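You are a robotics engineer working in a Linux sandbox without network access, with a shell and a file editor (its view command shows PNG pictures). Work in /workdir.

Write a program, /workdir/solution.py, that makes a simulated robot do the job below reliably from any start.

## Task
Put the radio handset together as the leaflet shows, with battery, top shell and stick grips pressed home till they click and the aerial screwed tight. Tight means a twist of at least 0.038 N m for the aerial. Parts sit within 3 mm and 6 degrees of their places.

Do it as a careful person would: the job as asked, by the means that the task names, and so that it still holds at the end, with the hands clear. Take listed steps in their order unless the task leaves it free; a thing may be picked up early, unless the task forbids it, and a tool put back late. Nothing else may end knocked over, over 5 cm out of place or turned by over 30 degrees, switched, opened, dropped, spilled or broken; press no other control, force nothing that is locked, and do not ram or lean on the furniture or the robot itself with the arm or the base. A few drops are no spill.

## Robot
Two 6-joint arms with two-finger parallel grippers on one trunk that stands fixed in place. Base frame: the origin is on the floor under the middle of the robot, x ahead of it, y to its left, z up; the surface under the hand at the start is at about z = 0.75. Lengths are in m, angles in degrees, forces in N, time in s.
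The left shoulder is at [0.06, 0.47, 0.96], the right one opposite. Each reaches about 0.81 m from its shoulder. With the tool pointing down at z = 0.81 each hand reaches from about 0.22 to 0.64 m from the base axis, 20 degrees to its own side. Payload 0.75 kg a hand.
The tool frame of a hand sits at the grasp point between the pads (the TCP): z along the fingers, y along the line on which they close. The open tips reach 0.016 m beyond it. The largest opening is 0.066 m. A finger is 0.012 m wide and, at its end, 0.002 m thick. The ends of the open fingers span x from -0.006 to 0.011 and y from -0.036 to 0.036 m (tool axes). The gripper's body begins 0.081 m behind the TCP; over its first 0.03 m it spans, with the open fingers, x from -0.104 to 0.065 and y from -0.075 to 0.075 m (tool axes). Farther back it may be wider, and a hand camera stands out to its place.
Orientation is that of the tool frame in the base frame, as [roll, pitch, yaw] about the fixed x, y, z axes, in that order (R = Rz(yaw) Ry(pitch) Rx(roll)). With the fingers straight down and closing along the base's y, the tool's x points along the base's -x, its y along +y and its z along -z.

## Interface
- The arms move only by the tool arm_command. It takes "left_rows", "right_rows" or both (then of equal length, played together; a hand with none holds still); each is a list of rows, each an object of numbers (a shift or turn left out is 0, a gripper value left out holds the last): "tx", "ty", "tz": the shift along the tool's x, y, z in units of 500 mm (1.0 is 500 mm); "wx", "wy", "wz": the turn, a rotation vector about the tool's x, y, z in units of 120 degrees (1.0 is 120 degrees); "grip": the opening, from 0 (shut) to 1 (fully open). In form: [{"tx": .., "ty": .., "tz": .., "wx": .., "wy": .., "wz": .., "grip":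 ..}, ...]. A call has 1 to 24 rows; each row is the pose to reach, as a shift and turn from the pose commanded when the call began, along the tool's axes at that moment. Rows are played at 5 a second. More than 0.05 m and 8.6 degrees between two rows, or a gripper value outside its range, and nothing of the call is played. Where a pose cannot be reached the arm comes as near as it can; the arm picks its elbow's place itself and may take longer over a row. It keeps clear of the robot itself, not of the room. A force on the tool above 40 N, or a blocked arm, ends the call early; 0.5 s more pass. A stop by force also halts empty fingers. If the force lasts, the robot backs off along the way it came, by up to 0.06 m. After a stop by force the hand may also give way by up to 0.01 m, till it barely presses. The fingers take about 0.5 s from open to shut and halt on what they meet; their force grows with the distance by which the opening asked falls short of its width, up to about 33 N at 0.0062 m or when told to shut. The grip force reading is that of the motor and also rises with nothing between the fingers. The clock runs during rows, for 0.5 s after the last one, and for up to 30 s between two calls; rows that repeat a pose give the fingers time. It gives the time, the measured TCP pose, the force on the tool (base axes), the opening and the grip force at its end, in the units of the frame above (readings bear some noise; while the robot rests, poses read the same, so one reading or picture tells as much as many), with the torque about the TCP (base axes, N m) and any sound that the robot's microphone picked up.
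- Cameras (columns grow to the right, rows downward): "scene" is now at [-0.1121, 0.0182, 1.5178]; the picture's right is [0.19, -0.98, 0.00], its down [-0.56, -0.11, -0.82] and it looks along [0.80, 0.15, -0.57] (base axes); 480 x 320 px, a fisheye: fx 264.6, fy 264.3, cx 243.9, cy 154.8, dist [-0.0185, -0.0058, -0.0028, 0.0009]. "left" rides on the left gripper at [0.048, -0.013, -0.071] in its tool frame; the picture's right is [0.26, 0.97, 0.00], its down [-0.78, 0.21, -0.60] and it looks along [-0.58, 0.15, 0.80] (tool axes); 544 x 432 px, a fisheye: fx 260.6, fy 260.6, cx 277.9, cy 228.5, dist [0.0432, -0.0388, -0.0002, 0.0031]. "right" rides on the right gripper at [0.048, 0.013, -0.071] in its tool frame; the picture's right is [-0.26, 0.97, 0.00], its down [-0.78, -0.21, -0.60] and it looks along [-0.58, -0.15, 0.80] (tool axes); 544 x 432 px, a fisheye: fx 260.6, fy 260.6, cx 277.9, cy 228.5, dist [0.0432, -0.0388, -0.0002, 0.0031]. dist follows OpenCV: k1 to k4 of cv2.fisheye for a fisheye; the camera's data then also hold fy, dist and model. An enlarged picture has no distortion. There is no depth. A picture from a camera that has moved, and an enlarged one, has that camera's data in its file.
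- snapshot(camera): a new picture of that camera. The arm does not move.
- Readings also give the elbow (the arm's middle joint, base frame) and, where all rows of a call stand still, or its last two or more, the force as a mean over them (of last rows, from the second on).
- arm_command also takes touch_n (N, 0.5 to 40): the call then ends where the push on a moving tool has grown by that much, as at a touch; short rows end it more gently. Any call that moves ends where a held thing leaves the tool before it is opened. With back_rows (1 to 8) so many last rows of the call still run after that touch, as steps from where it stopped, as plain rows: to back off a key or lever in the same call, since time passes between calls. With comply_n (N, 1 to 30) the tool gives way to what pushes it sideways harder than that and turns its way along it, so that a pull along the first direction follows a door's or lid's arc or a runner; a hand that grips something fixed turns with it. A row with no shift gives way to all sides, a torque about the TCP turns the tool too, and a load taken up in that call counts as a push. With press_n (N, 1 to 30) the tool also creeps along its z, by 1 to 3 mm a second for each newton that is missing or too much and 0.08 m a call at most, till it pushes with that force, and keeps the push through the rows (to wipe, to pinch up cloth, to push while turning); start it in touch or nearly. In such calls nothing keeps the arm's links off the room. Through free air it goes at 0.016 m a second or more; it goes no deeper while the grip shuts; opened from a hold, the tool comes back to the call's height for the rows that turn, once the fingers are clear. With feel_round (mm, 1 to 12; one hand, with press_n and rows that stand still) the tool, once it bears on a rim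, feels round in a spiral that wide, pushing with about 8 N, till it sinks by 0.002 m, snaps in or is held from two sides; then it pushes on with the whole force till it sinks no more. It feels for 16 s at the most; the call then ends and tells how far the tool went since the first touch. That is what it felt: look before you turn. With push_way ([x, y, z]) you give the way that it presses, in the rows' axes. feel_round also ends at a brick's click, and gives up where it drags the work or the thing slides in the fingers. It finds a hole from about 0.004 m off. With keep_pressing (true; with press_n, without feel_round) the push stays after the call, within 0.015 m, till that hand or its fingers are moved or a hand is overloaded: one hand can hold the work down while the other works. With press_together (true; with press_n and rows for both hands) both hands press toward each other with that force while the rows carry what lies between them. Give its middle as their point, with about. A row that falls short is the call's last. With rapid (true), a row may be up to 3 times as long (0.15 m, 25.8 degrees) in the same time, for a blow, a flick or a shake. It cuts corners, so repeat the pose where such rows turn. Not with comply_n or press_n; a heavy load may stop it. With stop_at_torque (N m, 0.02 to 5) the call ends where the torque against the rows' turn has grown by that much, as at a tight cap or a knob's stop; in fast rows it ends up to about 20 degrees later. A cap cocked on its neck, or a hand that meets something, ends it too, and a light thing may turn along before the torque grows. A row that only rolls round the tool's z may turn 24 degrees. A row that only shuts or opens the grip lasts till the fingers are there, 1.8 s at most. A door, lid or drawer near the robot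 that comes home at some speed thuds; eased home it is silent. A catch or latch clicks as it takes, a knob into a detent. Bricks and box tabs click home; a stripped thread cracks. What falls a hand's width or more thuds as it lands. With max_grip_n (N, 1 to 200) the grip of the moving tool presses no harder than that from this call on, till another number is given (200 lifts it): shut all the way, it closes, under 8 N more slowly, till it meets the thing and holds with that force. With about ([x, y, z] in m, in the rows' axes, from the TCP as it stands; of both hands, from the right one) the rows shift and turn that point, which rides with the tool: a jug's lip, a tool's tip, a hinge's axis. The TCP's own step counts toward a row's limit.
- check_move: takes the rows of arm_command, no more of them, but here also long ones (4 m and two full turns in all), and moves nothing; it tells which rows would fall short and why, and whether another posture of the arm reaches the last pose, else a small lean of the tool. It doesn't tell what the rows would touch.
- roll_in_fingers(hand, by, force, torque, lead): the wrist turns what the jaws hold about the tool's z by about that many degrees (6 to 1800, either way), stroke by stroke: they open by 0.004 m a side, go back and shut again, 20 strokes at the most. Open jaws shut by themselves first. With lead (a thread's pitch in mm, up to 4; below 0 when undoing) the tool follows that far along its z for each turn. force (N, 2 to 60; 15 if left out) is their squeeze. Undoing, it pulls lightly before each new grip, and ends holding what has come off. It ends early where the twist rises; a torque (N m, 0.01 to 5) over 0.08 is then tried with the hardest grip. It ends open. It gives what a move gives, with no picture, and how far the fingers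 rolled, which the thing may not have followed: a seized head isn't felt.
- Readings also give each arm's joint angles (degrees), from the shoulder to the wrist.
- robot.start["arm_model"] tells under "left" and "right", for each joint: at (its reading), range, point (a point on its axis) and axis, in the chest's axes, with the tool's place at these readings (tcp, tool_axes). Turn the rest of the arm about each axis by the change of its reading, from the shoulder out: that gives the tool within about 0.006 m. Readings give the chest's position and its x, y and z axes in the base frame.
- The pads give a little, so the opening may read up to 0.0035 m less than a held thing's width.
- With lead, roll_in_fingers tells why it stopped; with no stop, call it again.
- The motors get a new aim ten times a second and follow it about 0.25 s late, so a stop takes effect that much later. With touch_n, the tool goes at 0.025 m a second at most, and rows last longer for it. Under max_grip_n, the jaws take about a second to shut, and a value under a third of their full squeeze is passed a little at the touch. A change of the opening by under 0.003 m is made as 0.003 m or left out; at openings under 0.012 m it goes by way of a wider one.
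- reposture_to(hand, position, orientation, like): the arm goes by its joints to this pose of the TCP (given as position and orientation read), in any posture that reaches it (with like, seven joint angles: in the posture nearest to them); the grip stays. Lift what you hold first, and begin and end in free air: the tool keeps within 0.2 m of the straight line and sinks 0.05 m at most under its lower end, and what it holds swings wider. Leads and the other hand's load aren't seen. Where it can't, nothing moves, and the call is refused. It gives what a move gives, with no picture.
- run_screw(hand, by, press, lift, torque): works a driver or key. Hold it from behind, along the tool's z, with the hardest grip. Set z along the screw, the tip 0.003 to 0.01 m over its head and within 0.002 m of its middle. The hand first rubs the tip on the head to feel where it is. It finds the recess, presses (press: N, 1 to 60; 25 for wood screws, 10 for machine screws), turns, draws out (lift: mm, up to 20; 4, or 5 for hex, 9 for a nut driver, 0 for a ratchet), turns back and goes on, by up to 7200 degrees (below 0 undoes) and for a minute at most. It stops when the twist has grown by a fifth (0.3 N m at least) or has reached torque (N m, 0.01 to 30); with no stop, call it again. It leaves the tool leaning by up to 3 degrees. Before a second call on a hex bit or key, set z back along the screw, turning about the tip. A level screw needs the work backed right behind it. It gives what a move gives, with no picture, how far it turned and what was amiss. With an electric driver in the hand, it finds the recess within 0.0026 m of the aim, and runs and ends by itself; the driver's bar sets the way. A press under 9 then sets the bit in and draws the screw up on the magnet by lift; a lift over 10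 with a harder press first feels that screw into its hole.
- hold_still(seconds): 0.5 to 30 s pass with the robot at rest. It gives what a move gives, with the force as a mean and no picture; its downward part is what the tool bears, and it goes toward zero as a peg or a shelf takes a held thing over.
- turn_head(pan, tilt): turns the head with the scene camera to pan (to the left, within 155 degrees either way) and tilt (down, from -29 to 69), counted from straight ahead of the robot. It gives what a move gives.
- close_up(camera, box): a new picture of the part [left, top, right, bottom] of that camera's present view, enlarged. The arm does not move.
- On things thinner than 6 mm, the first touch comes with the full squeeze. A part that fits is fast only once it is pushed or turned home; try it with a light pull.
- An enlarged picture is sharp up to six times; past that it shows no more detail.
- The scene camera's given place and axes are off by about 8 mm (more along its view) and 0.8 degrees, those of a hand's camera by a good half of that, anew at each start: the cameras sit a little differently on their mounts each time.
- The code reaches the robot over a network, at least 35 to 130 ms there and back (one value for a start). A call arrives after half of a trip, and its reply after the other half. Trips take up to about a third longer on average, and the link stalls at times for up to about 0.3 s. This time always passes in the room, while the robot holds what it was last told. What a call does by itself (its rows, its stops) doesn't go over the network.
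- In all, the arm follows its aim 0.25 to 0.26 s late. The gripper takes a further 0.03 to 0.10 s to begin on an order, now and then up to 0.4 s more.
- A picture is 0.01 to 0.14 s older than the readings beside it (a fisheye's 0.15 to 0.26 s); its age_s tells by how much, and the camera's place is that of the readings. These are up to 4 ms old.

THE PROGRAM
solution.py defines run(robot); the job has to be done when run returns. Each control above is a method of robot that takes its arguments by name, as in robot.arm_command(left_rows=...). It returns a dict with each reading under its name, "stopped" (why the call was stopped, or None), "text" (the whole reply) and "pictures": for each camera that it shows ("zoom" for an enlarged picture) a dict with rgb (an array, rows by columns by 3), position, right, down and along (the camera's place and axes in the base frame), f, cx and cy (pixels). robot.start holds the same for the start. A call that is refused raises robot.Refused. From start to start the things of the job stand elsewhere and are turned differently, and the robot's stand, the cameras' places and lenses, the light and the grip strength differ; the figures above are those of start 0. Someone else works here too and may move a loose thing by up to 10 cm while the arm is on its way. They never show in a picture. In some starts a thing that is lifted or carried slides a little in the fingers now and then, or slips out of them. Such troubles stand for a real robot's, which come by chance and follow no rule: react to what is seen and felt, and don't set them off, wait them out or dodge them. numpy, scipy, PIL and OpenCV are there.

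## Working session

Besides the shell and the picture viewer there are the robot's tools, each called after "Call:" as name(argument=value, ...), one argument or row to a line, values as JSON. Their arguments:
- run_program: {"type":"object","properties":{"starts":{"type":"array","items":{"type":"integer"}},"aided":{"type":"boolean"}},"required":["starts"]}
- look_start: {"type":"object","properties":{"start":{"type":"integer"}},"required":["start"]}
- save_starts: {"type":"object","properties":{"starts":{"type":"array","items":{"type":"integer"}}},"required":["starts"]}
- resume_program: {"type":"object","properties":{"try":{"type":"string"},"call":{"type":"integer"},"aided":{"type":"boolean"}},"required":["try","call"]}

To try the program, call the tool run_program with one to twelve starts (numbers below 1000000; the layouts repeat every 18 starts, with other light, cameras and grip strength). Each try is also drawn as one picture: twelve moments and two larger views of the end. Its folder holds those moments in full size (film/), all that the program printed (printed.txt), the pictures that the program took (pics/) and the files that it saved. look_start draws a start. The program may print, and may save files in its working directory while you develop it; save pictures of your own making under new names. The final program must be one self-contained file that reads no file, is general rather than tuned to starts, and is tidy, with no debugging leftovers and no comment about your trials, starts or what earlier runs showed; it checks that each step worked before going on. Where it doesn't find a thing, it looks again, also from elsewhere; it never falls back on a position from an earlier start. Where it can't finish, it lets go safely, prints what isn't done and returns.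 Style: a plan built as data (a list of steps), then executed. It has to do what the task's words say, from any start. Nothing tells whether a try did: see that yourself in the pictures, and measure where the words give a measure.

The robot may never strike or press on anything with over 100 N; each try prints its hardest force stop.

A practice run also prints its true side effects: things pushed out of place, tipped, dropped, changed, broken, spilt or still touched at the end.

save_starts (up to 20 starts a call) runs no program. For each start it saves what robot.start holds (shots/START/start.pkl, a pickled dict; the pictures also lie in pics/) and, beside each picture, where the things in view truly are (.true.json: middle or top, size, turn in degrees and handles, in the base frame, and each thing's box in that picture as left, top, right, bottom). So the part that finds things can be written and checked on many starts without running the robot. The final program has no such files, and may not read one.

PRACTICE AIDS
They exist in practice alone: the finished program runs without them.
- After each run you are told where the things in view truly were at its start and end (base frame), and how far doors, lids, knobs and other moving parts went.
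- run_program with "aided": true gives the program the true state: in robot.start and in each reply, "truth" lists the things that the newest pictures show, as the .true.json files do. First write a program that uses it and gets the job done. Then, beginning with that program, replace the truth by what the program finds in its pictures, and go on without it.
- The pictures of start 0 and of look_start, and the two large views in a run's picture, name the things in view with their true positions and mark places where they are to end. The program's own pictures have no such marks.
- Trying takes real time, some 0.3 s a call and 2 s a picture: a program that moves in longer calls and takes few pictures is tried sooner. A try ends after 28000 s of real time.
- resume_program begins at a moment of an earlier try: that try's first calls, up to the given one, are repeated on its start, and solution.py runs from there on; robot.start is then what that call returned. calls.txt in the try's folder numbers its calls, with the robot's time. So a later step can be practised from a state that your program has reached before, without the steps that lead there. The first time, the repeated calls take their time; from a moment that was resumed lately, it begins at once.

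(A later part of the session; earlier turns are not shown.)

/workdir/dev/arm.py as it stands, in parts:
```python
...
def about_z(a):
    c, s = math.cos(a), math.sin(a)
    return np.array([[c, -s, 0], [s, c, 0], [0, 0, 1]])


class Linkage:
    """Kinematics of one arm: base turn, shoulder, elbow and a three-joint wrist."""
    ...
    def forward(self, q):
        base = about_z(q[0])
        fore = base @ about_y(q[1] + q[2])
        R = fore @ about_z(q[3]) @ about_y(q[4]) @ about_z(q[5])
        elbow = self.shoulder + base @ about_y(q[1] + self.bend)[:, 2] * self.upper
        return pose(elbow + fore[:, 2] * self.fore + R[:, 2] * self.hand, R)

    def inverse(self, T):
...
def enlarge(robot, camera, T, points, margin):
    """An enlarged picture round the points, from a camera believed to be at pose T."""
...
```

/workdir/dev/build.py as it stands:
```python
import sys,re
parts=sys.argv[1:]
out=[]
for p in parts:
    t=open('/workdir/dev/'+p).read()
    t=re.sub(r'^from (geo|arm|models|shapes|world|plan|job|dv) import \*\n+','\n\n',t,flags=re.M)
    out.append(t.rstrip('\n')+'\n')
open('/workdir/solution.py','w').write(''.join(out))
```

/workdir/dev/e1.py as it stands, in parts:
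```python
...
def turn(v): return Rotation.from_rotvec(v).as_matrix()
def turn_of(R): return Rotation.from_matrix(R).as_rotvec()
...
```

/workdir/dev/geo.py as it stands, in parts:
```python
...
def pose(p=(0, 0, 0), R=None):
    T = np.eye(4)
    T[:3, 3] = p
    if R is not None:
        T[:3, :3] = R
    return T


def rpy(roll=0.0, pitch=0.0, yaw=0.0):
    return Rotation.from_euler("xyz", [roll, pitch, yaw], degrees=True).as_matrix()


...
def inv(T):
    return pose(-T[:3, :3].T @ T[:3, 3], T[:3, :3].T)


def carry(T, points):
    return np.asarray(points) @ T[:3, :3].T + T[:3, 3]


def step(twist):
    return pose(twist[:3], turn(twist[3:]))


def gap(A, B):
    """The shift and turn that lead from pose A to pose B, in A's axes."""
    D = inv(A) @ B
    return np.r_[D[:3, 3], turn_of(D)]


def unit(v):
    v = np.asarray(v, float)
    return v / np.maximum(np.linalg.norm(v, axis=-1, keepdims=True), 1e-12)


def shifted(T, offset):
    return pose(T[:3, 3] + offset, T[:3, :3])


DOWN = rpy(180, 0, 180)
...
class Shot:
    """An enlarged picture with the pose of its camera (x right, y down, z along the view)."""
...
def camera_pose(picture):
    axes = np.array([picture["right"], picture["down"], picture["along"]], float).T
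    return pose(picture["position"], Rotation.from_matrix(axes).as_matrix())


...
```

```bash
cd /workdir/dev; cat >> arm.py <<'EOF'


FRICTION = np.radians([0.3, 0.8, 0.55, 0.2, 0.2, 0.3])
OPENING = 0.066


class Rig:
    """The robot, its latest readings and the sounds that it has heard."""

    def __init__(self, robot):
        self.robot, self.reply = robot, robot.start
        self.arms = [Arm(self, "left"), Arm(self, "right")]

    def call(self, name, **arguments):
        self.reply = getattr(self.robot, name)(**arguments)
        return self.reply


class Arm:
    """One arm, moved by its joint angles, with friction and the errors of its readings allowed for."""

    def __init__(self, rig, side):
        start = rig.robot.start
        self.rig, self.side = rig, side
        self.linkage = Linkage(start["arm_model"][side], np.array(start["chest position"]))
        self.aim, self.opening = self.read(), OPENING
        self.mount = inv(self.aim) @ camera_pose(start["pictures"][side])
        self.errors = np.zeros((3, 6))
        self.lag = np.c_[np.zeros(6), FRICTION]
        self.doubt = np.array([np.diag([0.005, 0.3 * f]) ** 2 for f in FRICTION])

    def reading(self, name):
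        return self.rig.reply[f"{self.side}_{name}"]

    def read(self):
        return pose(self.reading("position"), rpy(*self.reading("orientation")))

    @property
    def q(self):
        return self.linkage.inverse(self.read())

    def tool_at(self, q, errors=None):
        base, joints, _ = self.errors if errors is None else errors
        return step(base) @ self.linkage.forward(q + joints)

    def camera_at(self, q, errors=None):
        errors = self.errors if errors is None else errors
        return self.tool_at(q, errors) @ self.mount @ step(errors[2])

    def joints_for(self, T):
        return self.linkage.inverse(inv(step(self.errors[0])) @ T) - self.errors[1]

    @property
    def tool(self):
        return self.tool_at(self.q)

    def send(self, commands, **options):
        """Play joint commands as rows. Returns whether all of them were played."""
        poses, last = [], self.aim
        for q in commands:
            goal = self.linkage.forward(q)
            change = gap(last, goal)
            n = int(max(np.linalg.norm(change[:3]) / 0.049, np.linalg.norm(change[3:]) / math.radians(8.5))) + 1
            poses += [last @ step(change * (k + 1) / n) for k in range(n)]
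            last = goal
        for first in range(0, len(poses), 24):
            rows = []
            for T in poses[first:first + 24]:
                values = gap(self.aim, T) * ([2] * 3 + [1.5 / np.pi] * 3)
                rows.append(dict(zip(("tx", "ty", "tz", "wx", "wy", "wz"), values.tolist()), grip=self.opening / OPENING))
            if self.rig.call("arm_command", **{self.side + "_rows": rows}, **options)["stopped"]:
                self.aim = self.read()
                return False
            self.aim = T
        return True

    def follow(self, path, dwell=2, least=0.0006):
        """Go through the joint angles of path. Each joint is led by its friction and ends unloaded."""
        start = held = self.q
        way, commands = np.zeros(6), []
        for q in path:
            moved = np.abs(q - held) > least
            way, held = np.where(moved, np.sign(q - held), way), np.where(moved, q, held)
            commands.append(np.where(way, q, start) + self.lag[:, 0] + way * self.lag[:, 1])
        done = self.send(commands + commands[-1:] * dwell + [np.where(way, q, start) + self.lag[:, 0]])
        if done:
            self.learn(commands[-1], way, start)
        return done

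    def learn(self, command, way, start):
        """Update each moved joint's bias and friction from where it came to rest."""
        q = self.q
        self.doubt[:, 0, 0] += (0.004 * np.linalg.norm(q - start)) ** 2 + 0.0002 ** 2
        for j in np.flatnonzero(way):
            h = np.array([1, way[j]])
            gain = self.doubt[j] @ h / (h @ self.doubt[j] @ h + 0.001 ** 2)
            self.lag[j] += gain * (command[j] - q[j] - h @ self.lag[j])
            self.doubt[j] -= np.outer(gain, h @ self.doubt[j])

    def line(self, T, pace=1.0, start=None):
        """Joint angles that take the tool along a straight line to T, one for each row."""
        first, last = self.q if start is None else start, self.joints_for(T)
        A = self.tool_at(first)
        swing = turn_of(inv(A) @ T @ pose(R=about_z(first[5] - last[5])))
        rows = max(np.linalg.norm(T[:3, 3] - A[:3, 3]) / 0.04, (np.linalg.norm(swing) + abs(last[5] - first[5])) / 0.14) / pace
        path = []
        for share in eased(rows):
            q = self.joints_for(pose(A[:3, 3] + share * (T[:3, 3] - A[:3, 3]), A[:3, :3] @ turn(share * swing)))
            path.append(np.r_[q[:5], first[5] + share * (last[5] - first[5])])
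        return path


def eased(rows):
    """Shares of a way, one for each row, slower at both ends."""
    speeds = [1.0] * int(rows + 0.999)
    speeds = np.array([0.5] + speeds[1:] + [0.5, 0.2] if rows > 0.5 else [1.0, 0.5] if rows > 0.1 else [1.0])
    return np.cumsum(speeds) / speeds.sum()
EOF
cat > t8.py <<'EOF'
from dv import *
from arm import *
class R: pass
r=R(); r.start=pickle.load(open('/workdir/shots/1/start.pkl','rb'))
rig=Rig(r)
for a in rig.arms:
    print(np.degrees(a.q).round(2), r.start[a.side+'_joint angles'], gap(a.linkage.forward(a.q),a.read()), a.linkage.__dict__)
    for q in a.line(pose([0.3,0.1,0.85],rpy(0,10,100)@DOWN)): print(np.degrees(q).round(1), a.tool_at(q)[:3,3])
EOF
python3 t8.py; python3 t6.py
```

```text
[-24.12   0.63  92.65   0.05  87.83 -24.02] [24.1, 0.6, 0.0, 92.7, -0.1, 87.9, 24.0] [ 0.  0.  0. -0.  0.  0.] {'shoulder': array([0.06  , 0.4702, 0.96  ]), 'upper': np.float64(0.30580899267353145), 'fore': np.float64(0.2999450949757305), 'hand': np.float64(0.19973877940950774), 'bend': np.float64(0.19604372747360296)}
[-25.    0.6  93.6  -0.1  86.7 -27.2] [0.385  0.3184 1.0376]
[-26.7   0.7  95.3  -0.5  84.5 -33.5] [0.3807 0.3073 1.0281]
[-28.4   0.8  97.   -0.8  82.2 -39.8] [0.3764 0.2962 1.0186]
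[-30.1   1.1  98.4  -1.1  80.  -46.1] [0.3721 0.2851 1.0091]
[-31.7   1.6  99.8  -1.4  77.7 -52.4] [0.3678 0.274  0.9995]
[-33.4   2.1 101.   -1.7  75.5 -58.7] [0.3635 0.2629 0.99  ]
[-35.1   2.7 102.1  -2.   73.3 -65. ] [0.3591 0.2519 0.9805]
[-36.7   3.5 103.1  -2.3  71.1 -71.3] [0.3548 0.2408 0.971 ]
[-38.3   4.3 103.9  -2.6  68.9 -77.6] [0.3505 0.2297 0.9614]
[-39.9   5.3 104.6  -2.9  66.7 -83.9] [0.3462 0.2186 0.9519]
[-41.5   6.4 105.1  -3.1  64.6 -90.3] [0.3419 0.2075 0.9424]
[-43.1   7.5 105.6  -3.4  62.5 -96.6] [0.3376 0.1964 0.9329]
[ -44.6    8.8  105.9   -3.7   60.4 -102.9] [0.3332 0.1853 0.9233]
[ -46.1   10.2  106.1   -3.9   58.4 -109.2] [0.3289 0.1743 0.9138]
[ -47.5   11.6  106.1   -4.2   56.4 -115.5] [0.3246 0.1632 0.9043]
[ -48.9   13.1  106.    -4.5   54.4 -121.8] [0.3203 0.1521 0.8948]
[ -50.3   14.7  105.8   -4.8   52.5 -128.1] [0.316  0.141  0.8852]
[ -51.7   16.3  105.4   -5.    50.7 -134.4] [0.3117 0.1299 0.8757]
[ -53.    18.   104.9   -5.3   49.  -140.7] [0.3073 0.1188 0.8662]
[ -54.3   19.8  104.3   -5.6   47.3 -147. ] [0.303  0.1078 0.8567]
[ -54.9   20.7  104.    -5.8   46.5 -150.2] [0.3009 0.1022 0.8519]
[ -55.2   21.1  103.8   -5.8   46.1 -151.5] [0.3  0.1  0.85]
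[53.77 25.36 71.36  0.05 84.56 53.36] [53.8, 25.4, 0.0, 71.3, 0.1, 84.6, 53.3] [-0.  0.  0.  0.  0. -0.] {'shoulder': array([ 0.06  , -0.4698,  0.96  ]), 'upper': np.float64(0.30587719758099), 'fore': np.float64(0.30004927928591996), 'hand': np.float64(0.19975319772158842), 'bend': np.float64(0.19584956412548188)}
[54.5 26.7 70.1 -0.2 84.8 50.1] [ 0.3395 -0.0789  0.9662]
[55.9 29.5 67.3 -0.6 85.3 43.6] [ 0.3364 -0.0648  0.9571]
[57.3 32.4 64.1 -1.1 86.1 37.1] [ 0.3333 -0.0507  0.9479]
[58.6 35.5 60.4 -1.5 87.1 30.6] [ 0.3302 -0.0366  0.9388]
[59.9 38.9 56.3 -1.9 88.4 24.2] [ 0.3271 -0.0225  0.9296]
[61.1 42.5 51.5 -2.3 90.1 17.7] [ 0.324  -0.0084  0.9205]
[62.2 46.6 45.8 -2.7 92.3 11.2] [0.3209 0.0056 0.9113]
[63.3 51.3 38.7 -3.1 95.3  4.7] [0.3177 0.0197 0.9022]
[64.4 57.6 28.4 -3.5 99.8 -1.8] [0.3146 0.0338 0.893 ]
[ 65.4  67.3  11.2  -4.  107.9  -8.3] [0.3098 0.0442 0.883 ]
[ 66.4  68.4  11.2  -4.4 107.4 -14.8] [0.3023 0.0481 0.8719]
[ 67.3  69.4  11.2  -4.8 106.9 -21.3] [0.295  0.0515 0.8612]
[ 68.2  70.5  11.2  -5.1 106.4 -27.7] [0.2879 0.0543 0.8508]
[ 68.7  71.   11.2  -5.3 106.2 -31. ] [0.2844 0.0556 0.8457]
[ 68.8  71.2  11.2  -5.4 106.1 -32.3] [0.283  0.0561 0.8437]
left mount [ 0.0492 -0.0129 -0.0709] grav [ 0.     12.5712  4.917  -0.3381 -0.1294 -0.0124]
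oc rms mm/deg [0.78 0.78 0.69 0.21 0.2  0.21]
   off [ 0.78 -0.63  0.97 -0.04 -2.48  1.83] cam [-0.2  4.8  2.8] [-0.11  0.06  0.26] base [-0.  0. -0.] [-0. -0.  0.]
   g [-0.  0.  0.  0. -0.  0.] s [ 0.  0. -0. -0.  0.  0.] f [-0. -0.  0. -0.  0. -0.]
ocb rms mm/deg [0.38 0.25 0.5  0.14 0.16 0.13]
ocg rms mm/deg [0.59 0.48 0.63 0.24 0.2  0.18]
   off [ 0.77 -1.3   0.66 -0.01 -2.38  1.66] cam [-0.3  4.   4.1] [-0.12  0.16  0.17] base [-0.  0. -0.] [-0. -0.  0.]
   g [-0.    0.04  0.08  1.05 -0.5   0.12] s [ 0.  0. -0. -0.  0.  0.] f [-0. -0.  0.  0.  0. -0.]
ocgb rms mm/deg [0.38 0.25 0.48 0.14 0.16 0.13]
ocgbs rms mm/deg [0.38 0.22 0.48 0.14 0.16 0.13]
ocgbsf rms mm/deg [0.38 0.21 0.45 0.14 0.16 0.13]
   off [ 0.39  0.08  0.19 -0.01 -1.73  0.91] cam [0.  5.9 3.7] [0.1  0.19 0.01] base [-5.1 -1.1 -1.3] [-0.07  0.06  0.49]
   g [-0.   -0.01 -0.05 -0.13 -0.19 -0.12] s [ 0.27 -0.05 -0.24 -0.24 -0.34 -0.05] f [-0.02 -0.01  0.02  0.06  0.08  0.  ]
right mount [ 0.046   0.0112 -0.0712] grav [ 0.     11.954   5.112  -0.1253  0.0493 -0.0026]
oc rms mm/deg [0.65 0.72 0.38 0.16 0.15 0.12]
   off [ 0.1   0.75 -1.33 -0.75  1.76  1.23] cam [-4.8  5.4 -3.5] [ 0.01 -0.54  0.91] base [ 0.  0. -0.] [-0.  0.  0.]
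   g [ 0. -0. -0. -0.  0. -0.] s [-0. -0.  0.  0. -0. -0.] f [ 0.  0. -0.  0.  0.  0.]
ocb rms mm/deg [0.22 0.2  0.15 0.12 0.1  0.08]
ocg rms mm/deg [0.5  0.36 0.28 0.19 0.15 0.12]
   off [ 0.1   1.45 -1.33 -0.8   1.77  1.47] cam [-4.9  5.7 -4. ] [-0.01 -0.37  0.77] base [0. 0. 0.] [-0.  0.  0.]
   g [-0.   -0.05 -0.02 -0.44  0.46 -0.13] s [-0. -0.  0.  0. -0. -0.] f [ 0.  0.  0.  0. -0.  0.]
ocgb rms mm/deg [0.22 0.2  0.16 0.12 0.1  0.08]
ocgbs rms mm/deg [0.22 0.2  0.16 0.12 0.1  0.08]
ocgbsf rms mm/deg [0.21 0.19 0.16 0.12 0.1  0.08]
   off [ 0.51 -0.42 -0.44 -0.98  1.73  2.13] cam [-5.1  4.2 -3.1] [-0.14 -0.18  0.25] base [-2.9  0.9 -1.2] [-0.16  0.51 -0.24]
   g [ 0.   -0.02  0.06  0.23 -0.05 -0.  ] s [-0.06  0.15  0.03  0.02 -0.18 -0.03] f [ 0.    0.01  0.01 -0.02  0.01  0.  ]
```

```bash
cd /workdir; head -48 runs/010_start1/printed.txt | cut -c1-210
```

```text
go t 5.1 q [ 56.33  29.74  92.69  -0.61  58.   -32.89] q-c [-0.34 -0.22  0.33 -0.58  0.28  0.47] p [312.3  94.6 830.3] c [310.  90. 830.] F [-5.0, 8.5, 1.9] 
ramp 0.00 t 5.9 q [ 56.33  29.78  92.63  -0.61  58.03 -32.89] q-c [-0.34 -0.18  0.27 -0.58  0.31  0.47] p [312.4  94.4 830.3] c [310.  90. 830.] F [-5.1, 8.2, 1.4] 
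ramp 0.15 t 6.6 q [ 56.36  29.85  92.62  -0.61  57.97 -32.86] q-c [-0.47 -0.27  0.41 -0.73  0.1   0.34] p [312.3  94.2 829.8] c [308.7  89.  829.5] F [-4.6, 9.0, 1.5] 
ramp 0.30 t 7.4 q [ 56.43  30.13  92.3   -0.48  58.2  -32.86] q-c [-0.54 -0.14  0.24 -0.75  0.19  0.19] p [311.8  93.2 829. ] c [307.3  88.1 828.9] F [-5.0, 9.5, 1.6] 
ramp 0.45 t 8.2 q [ 56.71  30.32  92.2   -0.44  58.25 -32.71] q-c [-0.42 -0.09  0.29 -0.86  0.08  0.2 ] p [309.9  91.9 827.9] c [306.   87.1 828.4] F [-4.8, 9.6, 0.6] 
ramp 0.60 t 8.9 q [ 56.89  30.35  92.17  -0.34  58.31 -32.58] q-c [-0.38 -0.21  0.41 -0.91 -0.01  0.18] p [308.4  91.  827.8] c [304.7  86.2 827.9] F [-5.2, 9.0, 1.2] 
ramp 0.75 t 9.7 q [ 57.03  30.68  91.74  -0.2   58.6  -32.51] q-c [-0.39 -0.04  0.13 -0.92  0.13  0.1 ] p [307.6  89.4 827.1] c [303.3  85.2 827.4] F [-5.4, 9.9, 1.0] 
ramp 0.90 t 10.4 q [ 57.18  30.83  91.55  -0.26  58.72 -32.33] q-c [-0.39 -0.03  0.09 -1.13  0.1   0.13] p [307.   88.5 826.7] c [302.   84.3 826.8] F [-4.8, 9.0, 1.7] 
ramp 1.05 t 11.2 q [ 57.24  31.08  91.24   0.28  59.18 -32.24] q-c [-0.48  0.07 -0.07 -0.74  0.41  0.06] p [305.1  87.6 826.1] c [300.6  83.4 826.3] F [-4.7, 9.4, 1.7] 
ramp 1.20 t 12.0 q [ 57.52  31.18  91.16   0.28  59.17 -32.07] q-c [-0.35  0.01 -0.   -0.89  0.25  0.09] p [303.4  86.1 825.7] c [299.3  82.4 825.8] F [-4.5, 8.4, 1.9] 
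ramp 1.35 t 12.7 q [ 57.61  31.2   91.12   0.38  59.24 -32.03] q-c [-0.41 -0.12  0.11 -0.93  0.17 -0.02] p [302.5  85.6 825.7] c [297.9  81.5 825.3] F [-4.1, 7.8, 1.6] 
ramp 1.50 t 13.5 q [ 57.79  31.28  91.13   0.33  59.23 -31.82] q-c [-0.38 -0.18  0.27 -1.14  0.01  0.04] p [301.3  85.1 825. ] c [296.6  80.6 824.8] F [-4.8, 8.9, 1.8] 
ramp 1.50 t 14.2 q [ 57.83  31.31  91.12   0.33  59.21 -31.78] q-c [-0.35 -0.15  0.26 -1.14 -0.01  0.08] p [301.1  84.9 824.8] c [296.6  80.6 824.8] F [-2.9, 6.8, 0.5] 
ramp 1.20 t 15.0 q [ 57.84  31.33  91.09   0.33  59.22 -31.78] q-c [-0.04  0.16 -0.07 -0.84  0.3   0.38] p [301.1  84.8 824.8] c [299.3  82.4 825.8] F [-3.7, 4.2, 0.6] 
ramp 0.90 t 15.8 q [ 57.75  31.32  91.1    0.38  58.78 -31.89] q-c [ 0.17  0.46 -0.36 -0.49  0.16  0.57] p [302.4  83.8 824.8] c [302.   84.3 826.8] F [0.9, -3.9, -0.6] 
ramp 0.60 t 16.5 q [ 57.58  31.35  91.03  -0.12  58.9  -32.  ] q-c [ 0.31  0.79 -0.73 -0.69  0.59  0.76] p [304.7  85.4 824.8] c [304.7  86.2 827.9] F [2.7, -5.0, -1.2] 
ramp 0.30 t 17.3 q [ 57.26  31.4   91.66  -0.49  58.16 -32.32] q-c [ 0.29  1.13 -0.4  -0.76  0.14  0.74] p [307.   88.6 821.7] c [307.3  88.1 828.9] F [5.7, -9.6, -3.3] 
ramp -0.00 t 18.0 q [ 57.05  31.31  91.83  -0.83  58.13 -32.65] q-c [ 0.38  1.34 -0.53 -0.8   0.42  0.71] p [308.8  90.7 821.7] c [310.  90. 830.] F [5.9, -10.0, -3.6] 
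ramp -0.30 t 18.8 q [ 56.67  31.05  92.02  -0.85  57.84 -33.02] q-c [ 0.3   1.39 -0.64 -0.51  0.42  0.63] p [311.6  92.  822.9] c [312.6  91.9 831.1] F [6.5, -11.2, -3.5] 
ramp -0.60 t 19.6 q [ 56.29  30.81  92.15  -1.15  57.77 -33.24] q-c [ 0.22  1.45 -0.81 -0.52  0.65  0.72] p [314.8  94.2 824.2] c [315.2  93.9 832.1] F [6.1, -9.9, -4.0] 
ramp -0.90 t 20.3 q [ 56.04  30.38  92.62  -1.52  57.28 -33.69] q-c [ 0.27  1.31 -0.64 -0.59  0.46  0.57] p [317.2  96.1 825.6] c [317.8  95.9 833.2] F [7.2, -10.0, -3.8] 
ramp -1.20 t 21.1 q [ 55.67  30.02  92.94  -1.85  57.01 -33.88] q-c [ 0.19  1.25 -0.62 -0.62  0.49  0.68] p [320.3  98.5 827.1] c [320.4  97.8 834.2] F [5.8, -10.5, -4.0] 
ramp -1.50 t 22.0 q [ 55.38  29.79  93.11  -2.08  56.81 -34.34] q-c [ 0.21  1.32 -0.75 -0.55  0.59  0.51] p [322.8 100.  828.2] c [323.   99.8 835.3] F [5.8, -10.2, -3.0] 
still t 26.6 q [ 55.34  29.47  93.59  -2.14  56.35 -34.64] q-c [ 0.16  1.01 -0.27 -0.61  0.14  0.22] p [322.8 100.9 828.6] c [323.   99.8 835.3] F [5.6, -9.4, -3.7] 
back t 27.4 q [ 56.39  29.69  92.79  -1.02  57.73 -33.31] q-c [-0.28 -0.28  0.43 -0.98  0.01  0.04] p [313.1  94.6 830.3] c [310.  90. 830.] F [-6.0, 7.7, 1.8] 
down t 28.1 q [ 56.44  33.15  92.84  -0.99  53.78 -33.23] q-c [-0.24 -0.03 -0.56 -0.96  0.31  0.13] p [315.3  90.3 802.6] c [310.  90. 800.] F [-0.7, 1.6, 1.9] 
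touch t 30.2 q [ 56.49  35.75  93.32  -1.11  50.42 -33.16] q-c [-0.19 -3.49 -0.54 -1.08  3.47  0.19] p [315.6  89.5 779.9] c [310.  90. 750.] F [0.8, -1.6, 0.8] stopped in row 8 (left hand): the force on the to
time: 30.2
left_position: [0.3156, 0.0895, 0.7799]
left_orientation: [179.0, 0.0, 89.7]
left_wrist_force: [0.8, -1.6, 0.8]
left_ft_torque: [-0.1, 0.03, -0.06]
left_width: 0.0
left_grip_force: 24.5
lef
zero t 31.0 q [ 56.51  35.79  93.24  -1.18  50.54 -33.09] q-c [ 0.02  0.04 -0.08 -0.07  0.12  0.07] p [315.6  89.5 779.9] c [315.6  89.5 779.9] F [1.5, -1.2, 1.1] 
push t 31.7 q [ 56.5   35.78  93.28  -1.3   50.09 -33.02] q-c [ 0.03 -0.57 -0.08 -0.18  0.32  0.13] p [316.6  88.6 779.8] c [315.7  89.5 774.9] F [0.0, -0.3, 4.4] 
push t 32.5 q [ 56.48  35.78  93.26  -1.23  50.03 -33.09] q-c [ 0.01 -1.19 -0.13 -0.09  0.9   0.06] p [316.8  88.3 779.9] c [315.8  89.5 769.9] F [-3.6, 5.3, 11.4] 
push t 33.2 q [ 56.46  35.77  93.26  -1.19  49.82 -33.13] q-c [-0.   -1.82 -0.14 -0.05  1.32  0.01] p [317.3  87.7 780. ] c [315.9  89.5 764.9] F [-4.1, 6.4, 19.3] 
push t 34.1 q [ 56.51  35.79  93.24  -1.27  49.55 -33.02] q-c [ 0.06 -2.44 -0.15 -0.12  1.68  0.11] p [317.7  86.7 780. ] c [315.9  89.5 759.9] F [-6.5, 8.0, 24.8] 
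push t 34.9 q [ 56.48  35.8   93.19  -1.24  49.36 -33.06] q-c [ 0.04 -3.06 -0.17 -0.07  2.1   0.06] p [318.3  86.  780.1] c [316.   89.5 754.9] F [-12.4, 15.7, 30.9] 
push t 35.8 q [ 56.29  35.82  93.09  -1.13  49.14 -33.11] q-c [-0.14 -3.69 -0.24  0.05  2.49  0.  ] p [320.1  85.5 780.4] c [316.1  89.5 749.9] F [0.1, 0.1, -0.4] stopped in row 1 (left hand): the force on the 
push t 36.6 q [ 56.3   35.85  93.08  -1.03  48.81 -33.06] q-c [-0.12 -4.31 -0.19  0.16  2.75  0.05] p [320.4  84.4 780.2] c [316.2  89.5 744.9] F [-0.2, 1.9, 4.5] 
push t 37.4 q [ 56.33  35.83  93.12  -1.14  48.74 -32.95] q-c [-0.08 -4.99 -0.08  0.06  3.27  0.14] p [320.5  84.4 780.2] c [316.3  89.5 739.9] F [-4.7, 9.0, 11.8] 
up t 38.1 q [ 56.3   35.91  93.02  -1.05  49.76 -33.07] q-c [-0.14 -2.95 -0.35  0.11  2.5   0.05] p [318.8  87.  779.9] c [316.   89.5 754.9] F [-0.1, -1.1, -3.1] 
up t 38.9 q [ 56.28  34.49  92.99  -1.06  51.79 -33.12] q-c [-0.19 -2.48 -0.39  0.08  2.65  0.03] p [317.6  89.3 791.3] c [315.8  89.5 769.9] F [1.4, -3.2, -5.5] 
up t 39.6 q [ 56.29  32.48  92.93  -0.96  53.78 -33.2 ] q-c [-0.21 -2.67 -0.34  0.14  2.71 -0.03] p [316.9  89.9 807.6] c [315.5  89.5 784.9] F [0.6, -2.8, -5.1] 
up t 40.4 q [ 56.28  30.75  92.9   -0.97  55.75 -33.22] q-c [-0.24 -2.65 -0.1   0.1   2.67 -0.03] p [315.7  91.9 821.4] c [315.3  89.5 799.9] F [1.8, -0.2, -6.4] 
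```

```bash
cd /workdir/dev; python3 -c "
from dv import *
L=pickle.load(open('../runs/010_start1/log.pkl','rb'))
for tag,qc,q,qr,C,R,F in L[:28]:
    print('%-10s'%tag,np.degrees(q).round(1),'joint-cmd',np.degrees(q-qc).round(2),'ik-joint',np.degrees(qr-q).round(2))
"
```

```text
go         [ 56.3  29.8  92.7  -0.6  58.  -32.9] joint-cmd [-0.37 -0.16  0.34 -0.57  0.28  0.46] ik-joint [ 0.03 -0.06 -0.01 -0.01  0.    0.01]
ramp 0.00  [ 56.3  29.8  92.7  -0.6  58.  -32.9] joint-cmd [-0.37 -0.16  0.34 -0.57  0.28  0.46] ik-joint [ 0.03 -0.02 -0.07 -0.01  0.03  0.01]
ramp 0.15  [ 56.4  29.9  92.6  -0.6  58.  -32.9] joint-cmd [-0.42 -0.21  0.39 -0.72  0.13  0.31] ik-joint [-0.04 -0.05  0.02 -0.01 -0.03  0.04]
ramp 0.30  [ 56.4  30.1  92.3  -0.5  58.1 -32.9] joint-cmd [-0.57 -0.16  0.24 -0.77  0.08  0.16] ik-joint [ 0.03  0.03 -0.    0.02  0.1   0.04]
ramp 0.45  [ 56.7  30.3  92.2  -0.4  58.3 -32.8] joint-cmd [-0.42 -0.11  0.29 -0.82  0.13  0.11] ik-joint [ 0.01  0.02 -0.   -0.04 -0.05  0.09]
ramp 0.60  [ 56.9  30.4  92.1  -0.4  58.3 -32.6] joint-cmd [-0.37 -0.16  0.34 -0.97 -0.02  0.16] ik-joint [-0.01 -0.05  0.07  0.06  0.01  0.02]
ramp 0.75  [ 57.   30.7  91.8  -0.2  58.6 -32.5] joint-cmd [-0.42 -0.01  0.19 -0.92  0.13  0.11] ik-joint [ 0.03 -0.02 -0.06 -0.   -0.   -0.01]
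ramp 0.90  [ 57.2  30.8  91.6  -0.2  58.7 -32.4] joint-cmd [-0.37 -0.06  0.14 -1.07  0.08  0.06] ik-joint [-0.02  0.03 -0.05 -0.06  0.02  0.07]
ramp 1.05  [ 57.2  31.1  91.2   0.3  59.2 -32.3] joint-cmd [-0.52  0.09 -0.11 -0.72  0.43  0.01] ik-joint [ 0.04 -0.02  0.04 -0.02 -0.02  0.06]
ramp 1.20  [ 57.5  31.2  91.1   0.3  59.2 -32.1] joint-cmd [-0.37  0.04 -0.06 -0.87  0.28  0.06] ik-joint [ 0.02 -0.02  0.06 -0.02 -0.03  0.03]
ramp 1.35  [ 57.6  31.2  91.1   0.3  59.3 -32. ] joint-cmd [-0.42 -0.11  0.09 -1.02  0.23  0.01] ik-joint [ 0.01 -0.    0.02  0.08 -0.06 -0.03]
ramp 1.50  [ 57.8  31.3  91.1   0.4  59.3 -31.8] joint-cmd [-0.37 -0.16  0.24 -1.07  0.08  0.06] ik-joint [-0.01 -0.02  0.03 -0.07 -0.07 -0.02]
ramp 1.50  [ 57.8  31.4  91.1   0.4  59.3 -31.8] joint-cmd [-0.37 -0.06  0.24 -1.07  0.08  0.06] ik-joint [ 0.03 -0.09  0.02 -0.07 -0.09  0.02]
ramp 1.20  [ 57.8  31.4  91.    0.4  59.3 -31.8] joint-cmd [-0.07  0.24 -0.16 -0.77  0.38  0.36] ik-joint [ 0.04 -0.07  0.09 -0.07 -0.08  0.02]
ramp 0.90  [ 57.7  31.4  91.    0.4  58.8 -32. ] joint-cmd [ 0.13  0.54 -0.46 -0.47  0.18  0.46] ik-joint [ 0.05 -0.08  0.1  -0.02 -0.02  0.11]
ramp 0.60  [ 57.6  31.4  91.   -0.1  58.9 -32. ] joint-cmd [ 0.33  0.84 -0.76 -0.67  0.58  0.76] ik-joint [-0.02 -0.05  0.03 -0.02  0.   -0.  ]
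ramp 0.30  [ 57.2  31.4  91.7  -0.5  58.1 -32.4] joint-cmd [ 0.23  1.14 -0.36 -0.77  0.08  0.66] ik-joint [ 0.06 -0.   -0.04  0.01  0.06  0.08]
ramp -0.00 [ 57.   31.3  91.8  -0.8  58.2 -32.7] joint-cmd [ 0.33  1.34 -0.56 -0.77  0.48  0.66] ik-joint [ 0.05  0.01  0.03 -0.03 -0.07  0.05]
ramp -0.30 [ 56.7  31.   92.1  -0.8  57.8 -33. ] joint-cmd [ 0.33  1.34 -0.56 -0.47  0.38  0.66] ik-joint [-0.03  0.05 -0.08 -0.05  0.04 -0.02]
ramp -0.60 [ 56.3  30.8  92.2  -1.2  57.7 -33.2] joint-cmd [ 0.23  1.44 -0.76 -0.57  0.58  0.76] ik-joint [-0.01  0.01 -0.05  0.05  0.07 -0.04]
ramp -0.90 [ 56.   30.4  92.6  -1.5  57.3 -33.7] joint-cmd [ 0.23  1.34 -0.66 -0.57  0.48  0.56] ik-joint [ 0.04 -0.02  0.02 -0.02 -0.02  0.01]
ramp -1.20 [ 55.7  30.   92.9  -1.8  57.  -33.9] joint-cmd [ 0.23  1.24 -0.66 -0.57  0.48  0.66] ik-joint [-0.03  0.02  0.04 -0.05  0.01  0.02]
ramp -1.50 [ 55.4  29.8  93.1  -2.1  56.9 -34.3] joint-cmd [ 0.23  1.34 -0.76 -0.57  0.68  0.56] ik-joint [-0.02 -0.01  0.01  0.02 -0.09 -0.04]
still      [ 55.3  29.5  93.6  -2.1  56.3 -34.7] joint-cmd [ 0.13  1.04 -0.26 -0.57  0.08  0.16] ik-joint [ 0.04 -0.03 -0.01 -0.04  0.05  0.06]
back       [ 56.4  29.7  92.8  -1.   57.7 -33.3] joint-cmd [-0.27 -0.26  0.44 -0.97 -0.02  0.06] ik-joint [-0.01 -0.01 -0.01 -0.02  0.03 -0.01]
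down       [ 56.4  33.2  92.8  -1.   53.9 -33.2] joint-cmd [-0.27  0.02 -0.6  -0.97  0.43  0.16] ik-joint [ 0.04 -0.05  0.04  0.01 -0.12 -0.03]
touch      [ 56.5  35.8  93.2  -1.2  50.5 -33.1] joint-cmd [-0.17 -3.43 -0.66 -1.17  3.55  0.25] ik-joint [-0.01 -0.05  0.12  0.09 -0.08 -0.06]
zero       [ 56.5  35.8  93.3  -1.2  50.5 -33.1] joint-cmd [ 0.01  0.05 -0.02 -0.09  0.08  0.06] ik-joint [ 0.01 -0.01 -0.06  0.02  0.04  0.01]
```

```bash
cd /workdir/dev; python3 - <<'EOF'
s=open('arm.py').read()
s=s.replace('''        self.lag = np.c_[np.zeros(6), FRICTION]
        self.doubt = np.array([np.diag([0.005, 0.3 * f]) ** 2 for f in FRICTION])
''','''        self.bias, self.friction = np.zeros(6), FRICTION.copy()
        self.doubt = np.diag(np.r_[np.full(6, 0.01), 0.3 * FRICTION]) ** 2
        self.take_reading()
''')
a=s.index('    @property\n    def q(self)'); b=s.index('    def tool_at')
s=s[:a]+'''    def take_reading(self):
        """Forget how the joints came to rest and go by the readings, as is needed after any contact."""
        self.way, self.led = np.zeros(6), self.linkage.inverse(self.read()) + self.bias

    @property
    def q(self):
        return self.led - self.bias - self.way * self.friction

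'''+s[b:]
a=s.index('    def follow'); b=s.index('    def line')
s=s[:a]+'''    def follow(self, path, dwell=2):
        """Go through the joint angles of path. Each joint is led by its friction and ends unloaded."""
        start = at = self.q
        commands = []
        for q in path:
            moved = np.abs(q - at) > 0.0002
            self.way = np.where(moved, np.sign(q - at), self.way)
            self.led = np.where(moved, q + self.bias + self.way * self.friction, self.led)
            at = self.q
            commands.append(self.led)
        done = self.send(commands + commands[-1:] * dwell + [at + self.bias])
        if done:
            self.learn(np.linalg.norm(at - start))
        else:
            self.take_reading()
        return done

    def learn(self, travel):
        """Update the joints' bias and friction from where they came to rest."""
        read = self.read()
        q = self.linkage.inverse(read)
        spread = np.array([self.linkage.inverse(read @ step(d)) - q for d in np.diag([0.0003] * 3 + [0.002] * 3)])
        noise = spread.T @ spread + np.diag(np.where(self.way, 0.0005, 0.02) ** 2)
        self.doubt[:6, :6] += np.eye(6) * ((0.004 * travel) ** 2 + 0.0001 ** 2)
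        H = np.c_[np.eye(6), np.diag(self.way)]
        gain = self.doubt @ H.T @ np.linalg.inv(H @ self.doubt @ H.T + noise)
        change = gain @ (self.q - q)
        self.bias, self.friction = self.bias + change[:6], self.friction + change[6:]
        self.doubt -= gain @ H @ self.doubt

'''+s[b:]
s=s.replace('''    def line(self''','''    def look(self, points, margin=12):
        """An enlarged picture round the points from the hand's camera."""
        T = self.camera_at(self.q)
        return Shot(enlarge(self.rig.robot, self.side, T, points, margin), T)

    def line(self''')
open('arm.py','w').write(s)
EOF
cat > x0.py <<'EOF'
import pickle,time
np.set_printoptions(precision=3,suppress=True,linewidth=170)
LOG=[]
def note(a,tag,shot=None,**kw):
    LOG.append(dict(side=a.side,tag=tag,q=a.q,led=a.led.copy(),way=a.way.copy(),bias=a.bias.copy(),fr=a.friction.copy(),aim=a.aim.copy(),read=a.read(),mount=a.mount,errors=a.errors.copy(),
        r={k:v for k,v in a.rig.reply.items() if k not in('pictures','text','arm_model')},shot=None if shot is None else dict(rgb=shot.rgb,f=shot.f,cx=shot.centre[0],cy=shot.centre[1],T=shot.T),**kw))
def go(a,T,pace=1.0): return a.follow(a.line(T,pace))
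def hop(a,T,z):
    A=a.tool; up=shifted(A,[0,0,max(0,z-A[2,3])]); over=shifted(T,[0,0,max(0,z-T[2,3])])
    p=a.line(up); p+=a.line(over,start=p[-1]); p+=a.line(T,start=p[-1]); return a.follow(p)
def ok(a,T):
    q=a.joints_for(T); return q[2]>0.45 and abs(q[5])<2.95 and 0.2<q[4]<1.8
def viewpose(a,P,yaw,pitch,dist,off=(0,-0.35),roll=0):
    R=rpy(0,0,yaw)@rpy(0,pitch,0)@rpy(roll,0,0)@DOWN; M=a.mount@step(a.errors[2]); d=M[:3,:3]@unit([off[0],off[1],1])
    return pose(np.array(P)-R@(M[:3,3]+dist*d),R)
def setgrip(a,w):
    a.opening=w; a.send([a.q+a.bias]*2)
def cube(P,r): return np.array(P)+r*np.array([[x,y,z] for x in(-1,1) for y in (-1,1) for z in (-1,1)])
def save(robot): pickle.dump(dict(start={k:v for k,v in robot.start.items()},log=LOG),open('log.pkl','wb'))
EOF
cat > e3.py <<'EOF'
CAL={'left':[[-5.1e-3,-1.1e-3,-1.3e-3,*np.radians([-0.07,0.06,0.49])],np.radians([0.39,0.08,0.19,0.01,-1.73,-0.91]),[0,5.9e-3,3.7e-3,*np.radians([0.1,0.19,0.01])]]}
def expA(rig):
    L,R=rig.arms; go(R,pose([0.27,-0.44,1.05],DOWN)); rng=np.random.default_rng(0)
    S=np.array([0.365,0.1,0.775]); box=S+np.array([[x,y,0] for x in(-0.04,0.04) for y in (-0.09,0.09)])
    for k in range(14):
        go(L,pose([0.3+0.15*rng.random(),0.05+0.2*rng.random(),0.85+0.08*rng.random()],rpy(0,rng.normal()*6,rng.uniform(-60,30))@DOWN)); note(L,'roam')
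    for T in (pose([0.40,0.10,0.86],DOWN),pose([0.36,0.06,0.86],rpy(0,0,-90)@DOWN)):
        go(L,shifted(T,[0,0,0.03])); go(L,T); note(L,'first',L.look(box),goal=T)
        for k in range(5):
            q=L.joints_for(T); w=np.where(L.joints_for(shifted(T,[0,0,-0.01]))>q,1,-1) if k==0 else w
            b=w*np.radians(0.35); L.follow([q-b,q-b,q-b/2,q]); note(L,'same',L.look(box),goal=T)
        for k in range(10):
            G=L.tool@step(np.r_[rng.normal(size=3)*[0.4e-3,1e-3,2e-3][k%3],0,0,0]); go(L,G); note(L,'small',L.look(box),goal=G)
        for k in range(3):
            G=shifted(L.tool,[0,0,-0.008]); go(L,G,0.3); note(L,'down',L.look(box),goal=G)
def expB(rig):
    L,R=rig.arms; go(R,pose([0.27,-0.44,1.05],DOWN)); rng=np.random.default_rng(0); K=np.array([150,280,230,60,100,30.])
    L.opening=0
    for k in range(6):
        go(L,pose([0.27+0.1*rng.random(),0.05+0.2*rng.random(),0.87+0.08*rng.random()],rpy(0,rng.normal()*6,rng.uniform(-60,30))@DOWN)); note(L,'roam')
    for P,yaw in (((0.28,0.25),0),((0.28,0.0),-90)):
        T=pose([*P,0.80],rpy(0,0,yaw)@DOWN); hop(L,T,0.86); note(L,'over')
        for k in range(16):
            G=shifted(T,[0,0,-0.003*(k+1)]); q=L.joints_for(G); keep=L.bias.copy(),L.friction.copy(),L.doubt.copy(); go(L,G); L.bias,L.friction,L.doubt=keep; note(L,'descend',goal=G)
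            if L.read()[2,3]-G[2,3]>0.004: break
        L.take_reading(); q=L.q; F0=L.linkage.forward(q)
        J=np.array([np.r_[(lambda G:(G[:3,3]-F0[:3,3]))(L.linkage.forward(q+d)),turn_of(L.linkage.forward(q+d)[:3,:3]@F0[:3,:3].T)]/1e-5 for d in np.eye(6)*1e-5]).T
        def push(F,extra=np.zeros(6),tag='push'):
            c=q+L.bias+J.T@np.r_[F,0,0,0]/K+extra; L.send([c]*4); note(L,tag,F=F,c=c,J=J)
        for f in (0,5,10,15,20,25,30,20,10,0,10,20): push([0,0,-f])
        for j in range(6):
            for s in (1,-1,0): push([0,0,-20],s*np.eye(6)[j]*np.radians([1,0.8,0.8,1,1,1.5][j]),'j%d'%j)
        for f in (10,0): push([0,0,-f])
        L.take_reading(); go(L,shifted(T,[0,0,0.05])); note(L,'up')
def expC(rig):
    L,R=rig.arms; robot=rig.robot
    for a in (L,R):
        o=R if a is L else L; sg=1 if a is L else -1
        go(o,pose([0.27,-0.44*sg,1.05],DOWN))
        for P,yaw in (((0.36,0.03*sg,0.9),-90*sg),((0.33,0.1*sg,0.92),0)):
            go(a,pose(P,rpy(0,0,yaw)@DOWN))
            for w in (0.066,0.05,0.035,0.02,0.01,0):
                setgrip(a,w); T=a.tool
                note(a,'fing',a.look(carry(T,[[0,w/2+0.01,0.018],[0,-w/2-0.01,0.018],[0.01,w/2+0.01,-0.02],[0.01,-w/2-0.01,-0.02]])))
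                if w in(0.066,0.02) and yaw: note(a,'fingwide',a.look(carry(T,[[0,0.05,0.03],[0,-0.05,0.03],[0.02,0.05,-0.055],[0.02,-0.05,-0.055]])))
    rig.call('turn_head',pan=0,tilt=40); cam=camera_pose(robot.snapshot(camera='scene')['pictures']['scene'])
    for yaw,w,pit in ((0,0.066,0),(-90,0.066,0),(-180,0.03,0),(0,0.03,-50),(-90,0.0,50),(0,0,50)):
        L.opening=w; T=pose([0.33,0.2,1.05],rpy(0,pit,0)@rpy(0,0,yaw)@DOWN)
        if not ok(L,T): print('skip',yaw,pit,np.degrees(L.joints_for(T))); continue
        go(L,T); z=enlarge(robot,'scene',cam,cube(carry(T,[0,0,-0.08]),0.08),0); note(L,'body',Shot(z))
def expD(rig):
    L,R=rig.arms
    for a in rig.arms: a.errors=np.array(ERR1[a.side])
    go(R,pose([0.27,-0.44,1.05],DOWN))
    things=[(L,'pcb',[0.4,0.17,0.782],0.042,0.13),(L,'battery',[0.305,0.21,0.773],0.028,0.12),(L,'grip',[0.245,0.173,0.773],0.012,0.11),(L,'button',[0.501,0.084,0.757],0.012,0.11),
       (R,'grip',[0.269,-0.134,0.773],0.012,0.16),(R,'top',[0.407,-0.226,0.775],0.075,0.21),(R,'aerial',[0.325,-0.222,0.82],0.05,0.17)]
    for a,name,P,r,dist in things:
        if a is R and L.tool[1,3]<0.4: go(L,shifted(L.tool,[0,0,0.1])); go(L,pose([0.27,0.44,1.05],DOWN))
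        n=0
        for yaw,pitch in ((0,0),(-45,-22),(-90,0),(-135,-15),(170,0),(135,-20),(90,0),(45,-22),(0,20)):
            T=viewpose(a,P,yaw,pitch,dist)
            low=carry(T,[[0,0.036,0.016],[0,-0.036,0.016]])[:,2].min()
            if not ok(a,T) or low<(0.807 if a is L else 0.80): print('skip',name,yaw,pitch,round(low,3)); continue
            if a is R:
                l=carry(inv(T),[[0.325,-0.222,z] for z in np.linspace(0.77,0.885,12)])
                if ((l[:,2]<-0.06)&(np.abs(l[:,:2]).max(1)<0.12)|(l[:,2]<0.035)&(np.abs(l[:,0])<0.04)&(np.abs(l[:,1])<0.07)).any(): print('aerial',name,yaw,pitch); continue
            hop(a,T,0.85 if a is L else 0.925); note(a,name,a.look(cube(P,r*0.8),6))
def run(robot):
    rig=Rig(robot); key=round(robot.start['head pan, tilt'][0],1); t=time.time()
    try: {10.8:expA,-7.0:expB,22.7:expC,-2.1:expD}[key](rig)
    finally: save(robot); print('wall',time.time()-t,'sim',rig.reply['time'])
EOF
cat > t9.py <<'EOF'
from dv import *
from arm import *
from scipy.optimize import least_squares
d=pickle.load(open('/workdir/runs/009_start1/rec.pkl','rb')); Ts=pickle.load(open('poses009.pkl','rb')); T0=pose([0.365,0,0.764])
class R: pass
r=R(); r.start=pickle.load(open('/workdir/shots/1/start.pkl','rb')); rig=Rig(r); out={}
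for a in rig.arms:
    D=[(a.linkage.inverse(pose(x['r'][a.side+'_position'],rpy(*x['r'][a.side+'_orientation']))),T0@inv(T)@camera_pose(x['cam'])) for x,T in zip(d['rec'],Ts) if x['side']==a.side]
    sd=np.array([[0.005]*3+[0.01]*3,[0.03]*6,[0.005]*3+[0.01]*3]).ravel(); O=pose([0,-0.03,0.09])
    f=lambda x:np.r_[np.ravel([gap(C@O,a.camera_at(q,x.reshape(3,6))@O)/np.array([3e-4]*3+[2e-3]*3) for q,C in D]),x/sd]
    s=least_squares(f,np.zeros(18),x_scale=1e-3); out[a.side]=s.x.reshape(3,6).round(5).tolist(); print(s.fun[:-18].reshape(-1,6).std(0)*([.3]*3+[.115]*3)); print(s.x.reshape(3,6)); print(a.mount@step(s.x[12:]))
open('err1.py','w').write('ERR1=%r\n'%out)
EOF
python3 t9.py; python3 build.py geo.py arm.py x0.py err1.py e3.py
```

```text
[0.5395 0.3125 0.5518 0.1415 0.18   0.1403]
[[-0.006   0.0021 -0.0025  0.0015  0.0028  0.0105]
 [-0.0113 -0.003  -0.0063  0.0008 -0.0353 -0.0147]
 [-0.0008  0.006   0.0027  0.0019  0.0028  0.0002]]
[[ 0.2586 -0.7767 -0.5744  0.0417]
 [ 0.966   0.2062  0.1561 -0.0111]
 [-0.0028 -0.5952  0.8036 -0.072 ]
 [ 0.      0.      0.      1.    ]]
[0.274  0.2672 0.1736 0.127  0.1044 0.0845]
[[-0.0032 -0.0042 -0.0025 -0.0058  0.0109 -0.0059]
 [ 0.0098 -0.0133 -0.001  -0.0168  0.0273  0.0381]
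 [-0.003   0.0033 -0.0044 -0.0033 -0.0024  0.0042]]
[[-0.2597 -0.7734 -0.5783  0.0479]
 [ 0.9657 -0.2081 -0.1553  0.0074]
 [-0.0003 -0.5988  0.8009 -0.076 ]
 [ 0.      0.      0.      1.    ]]
```

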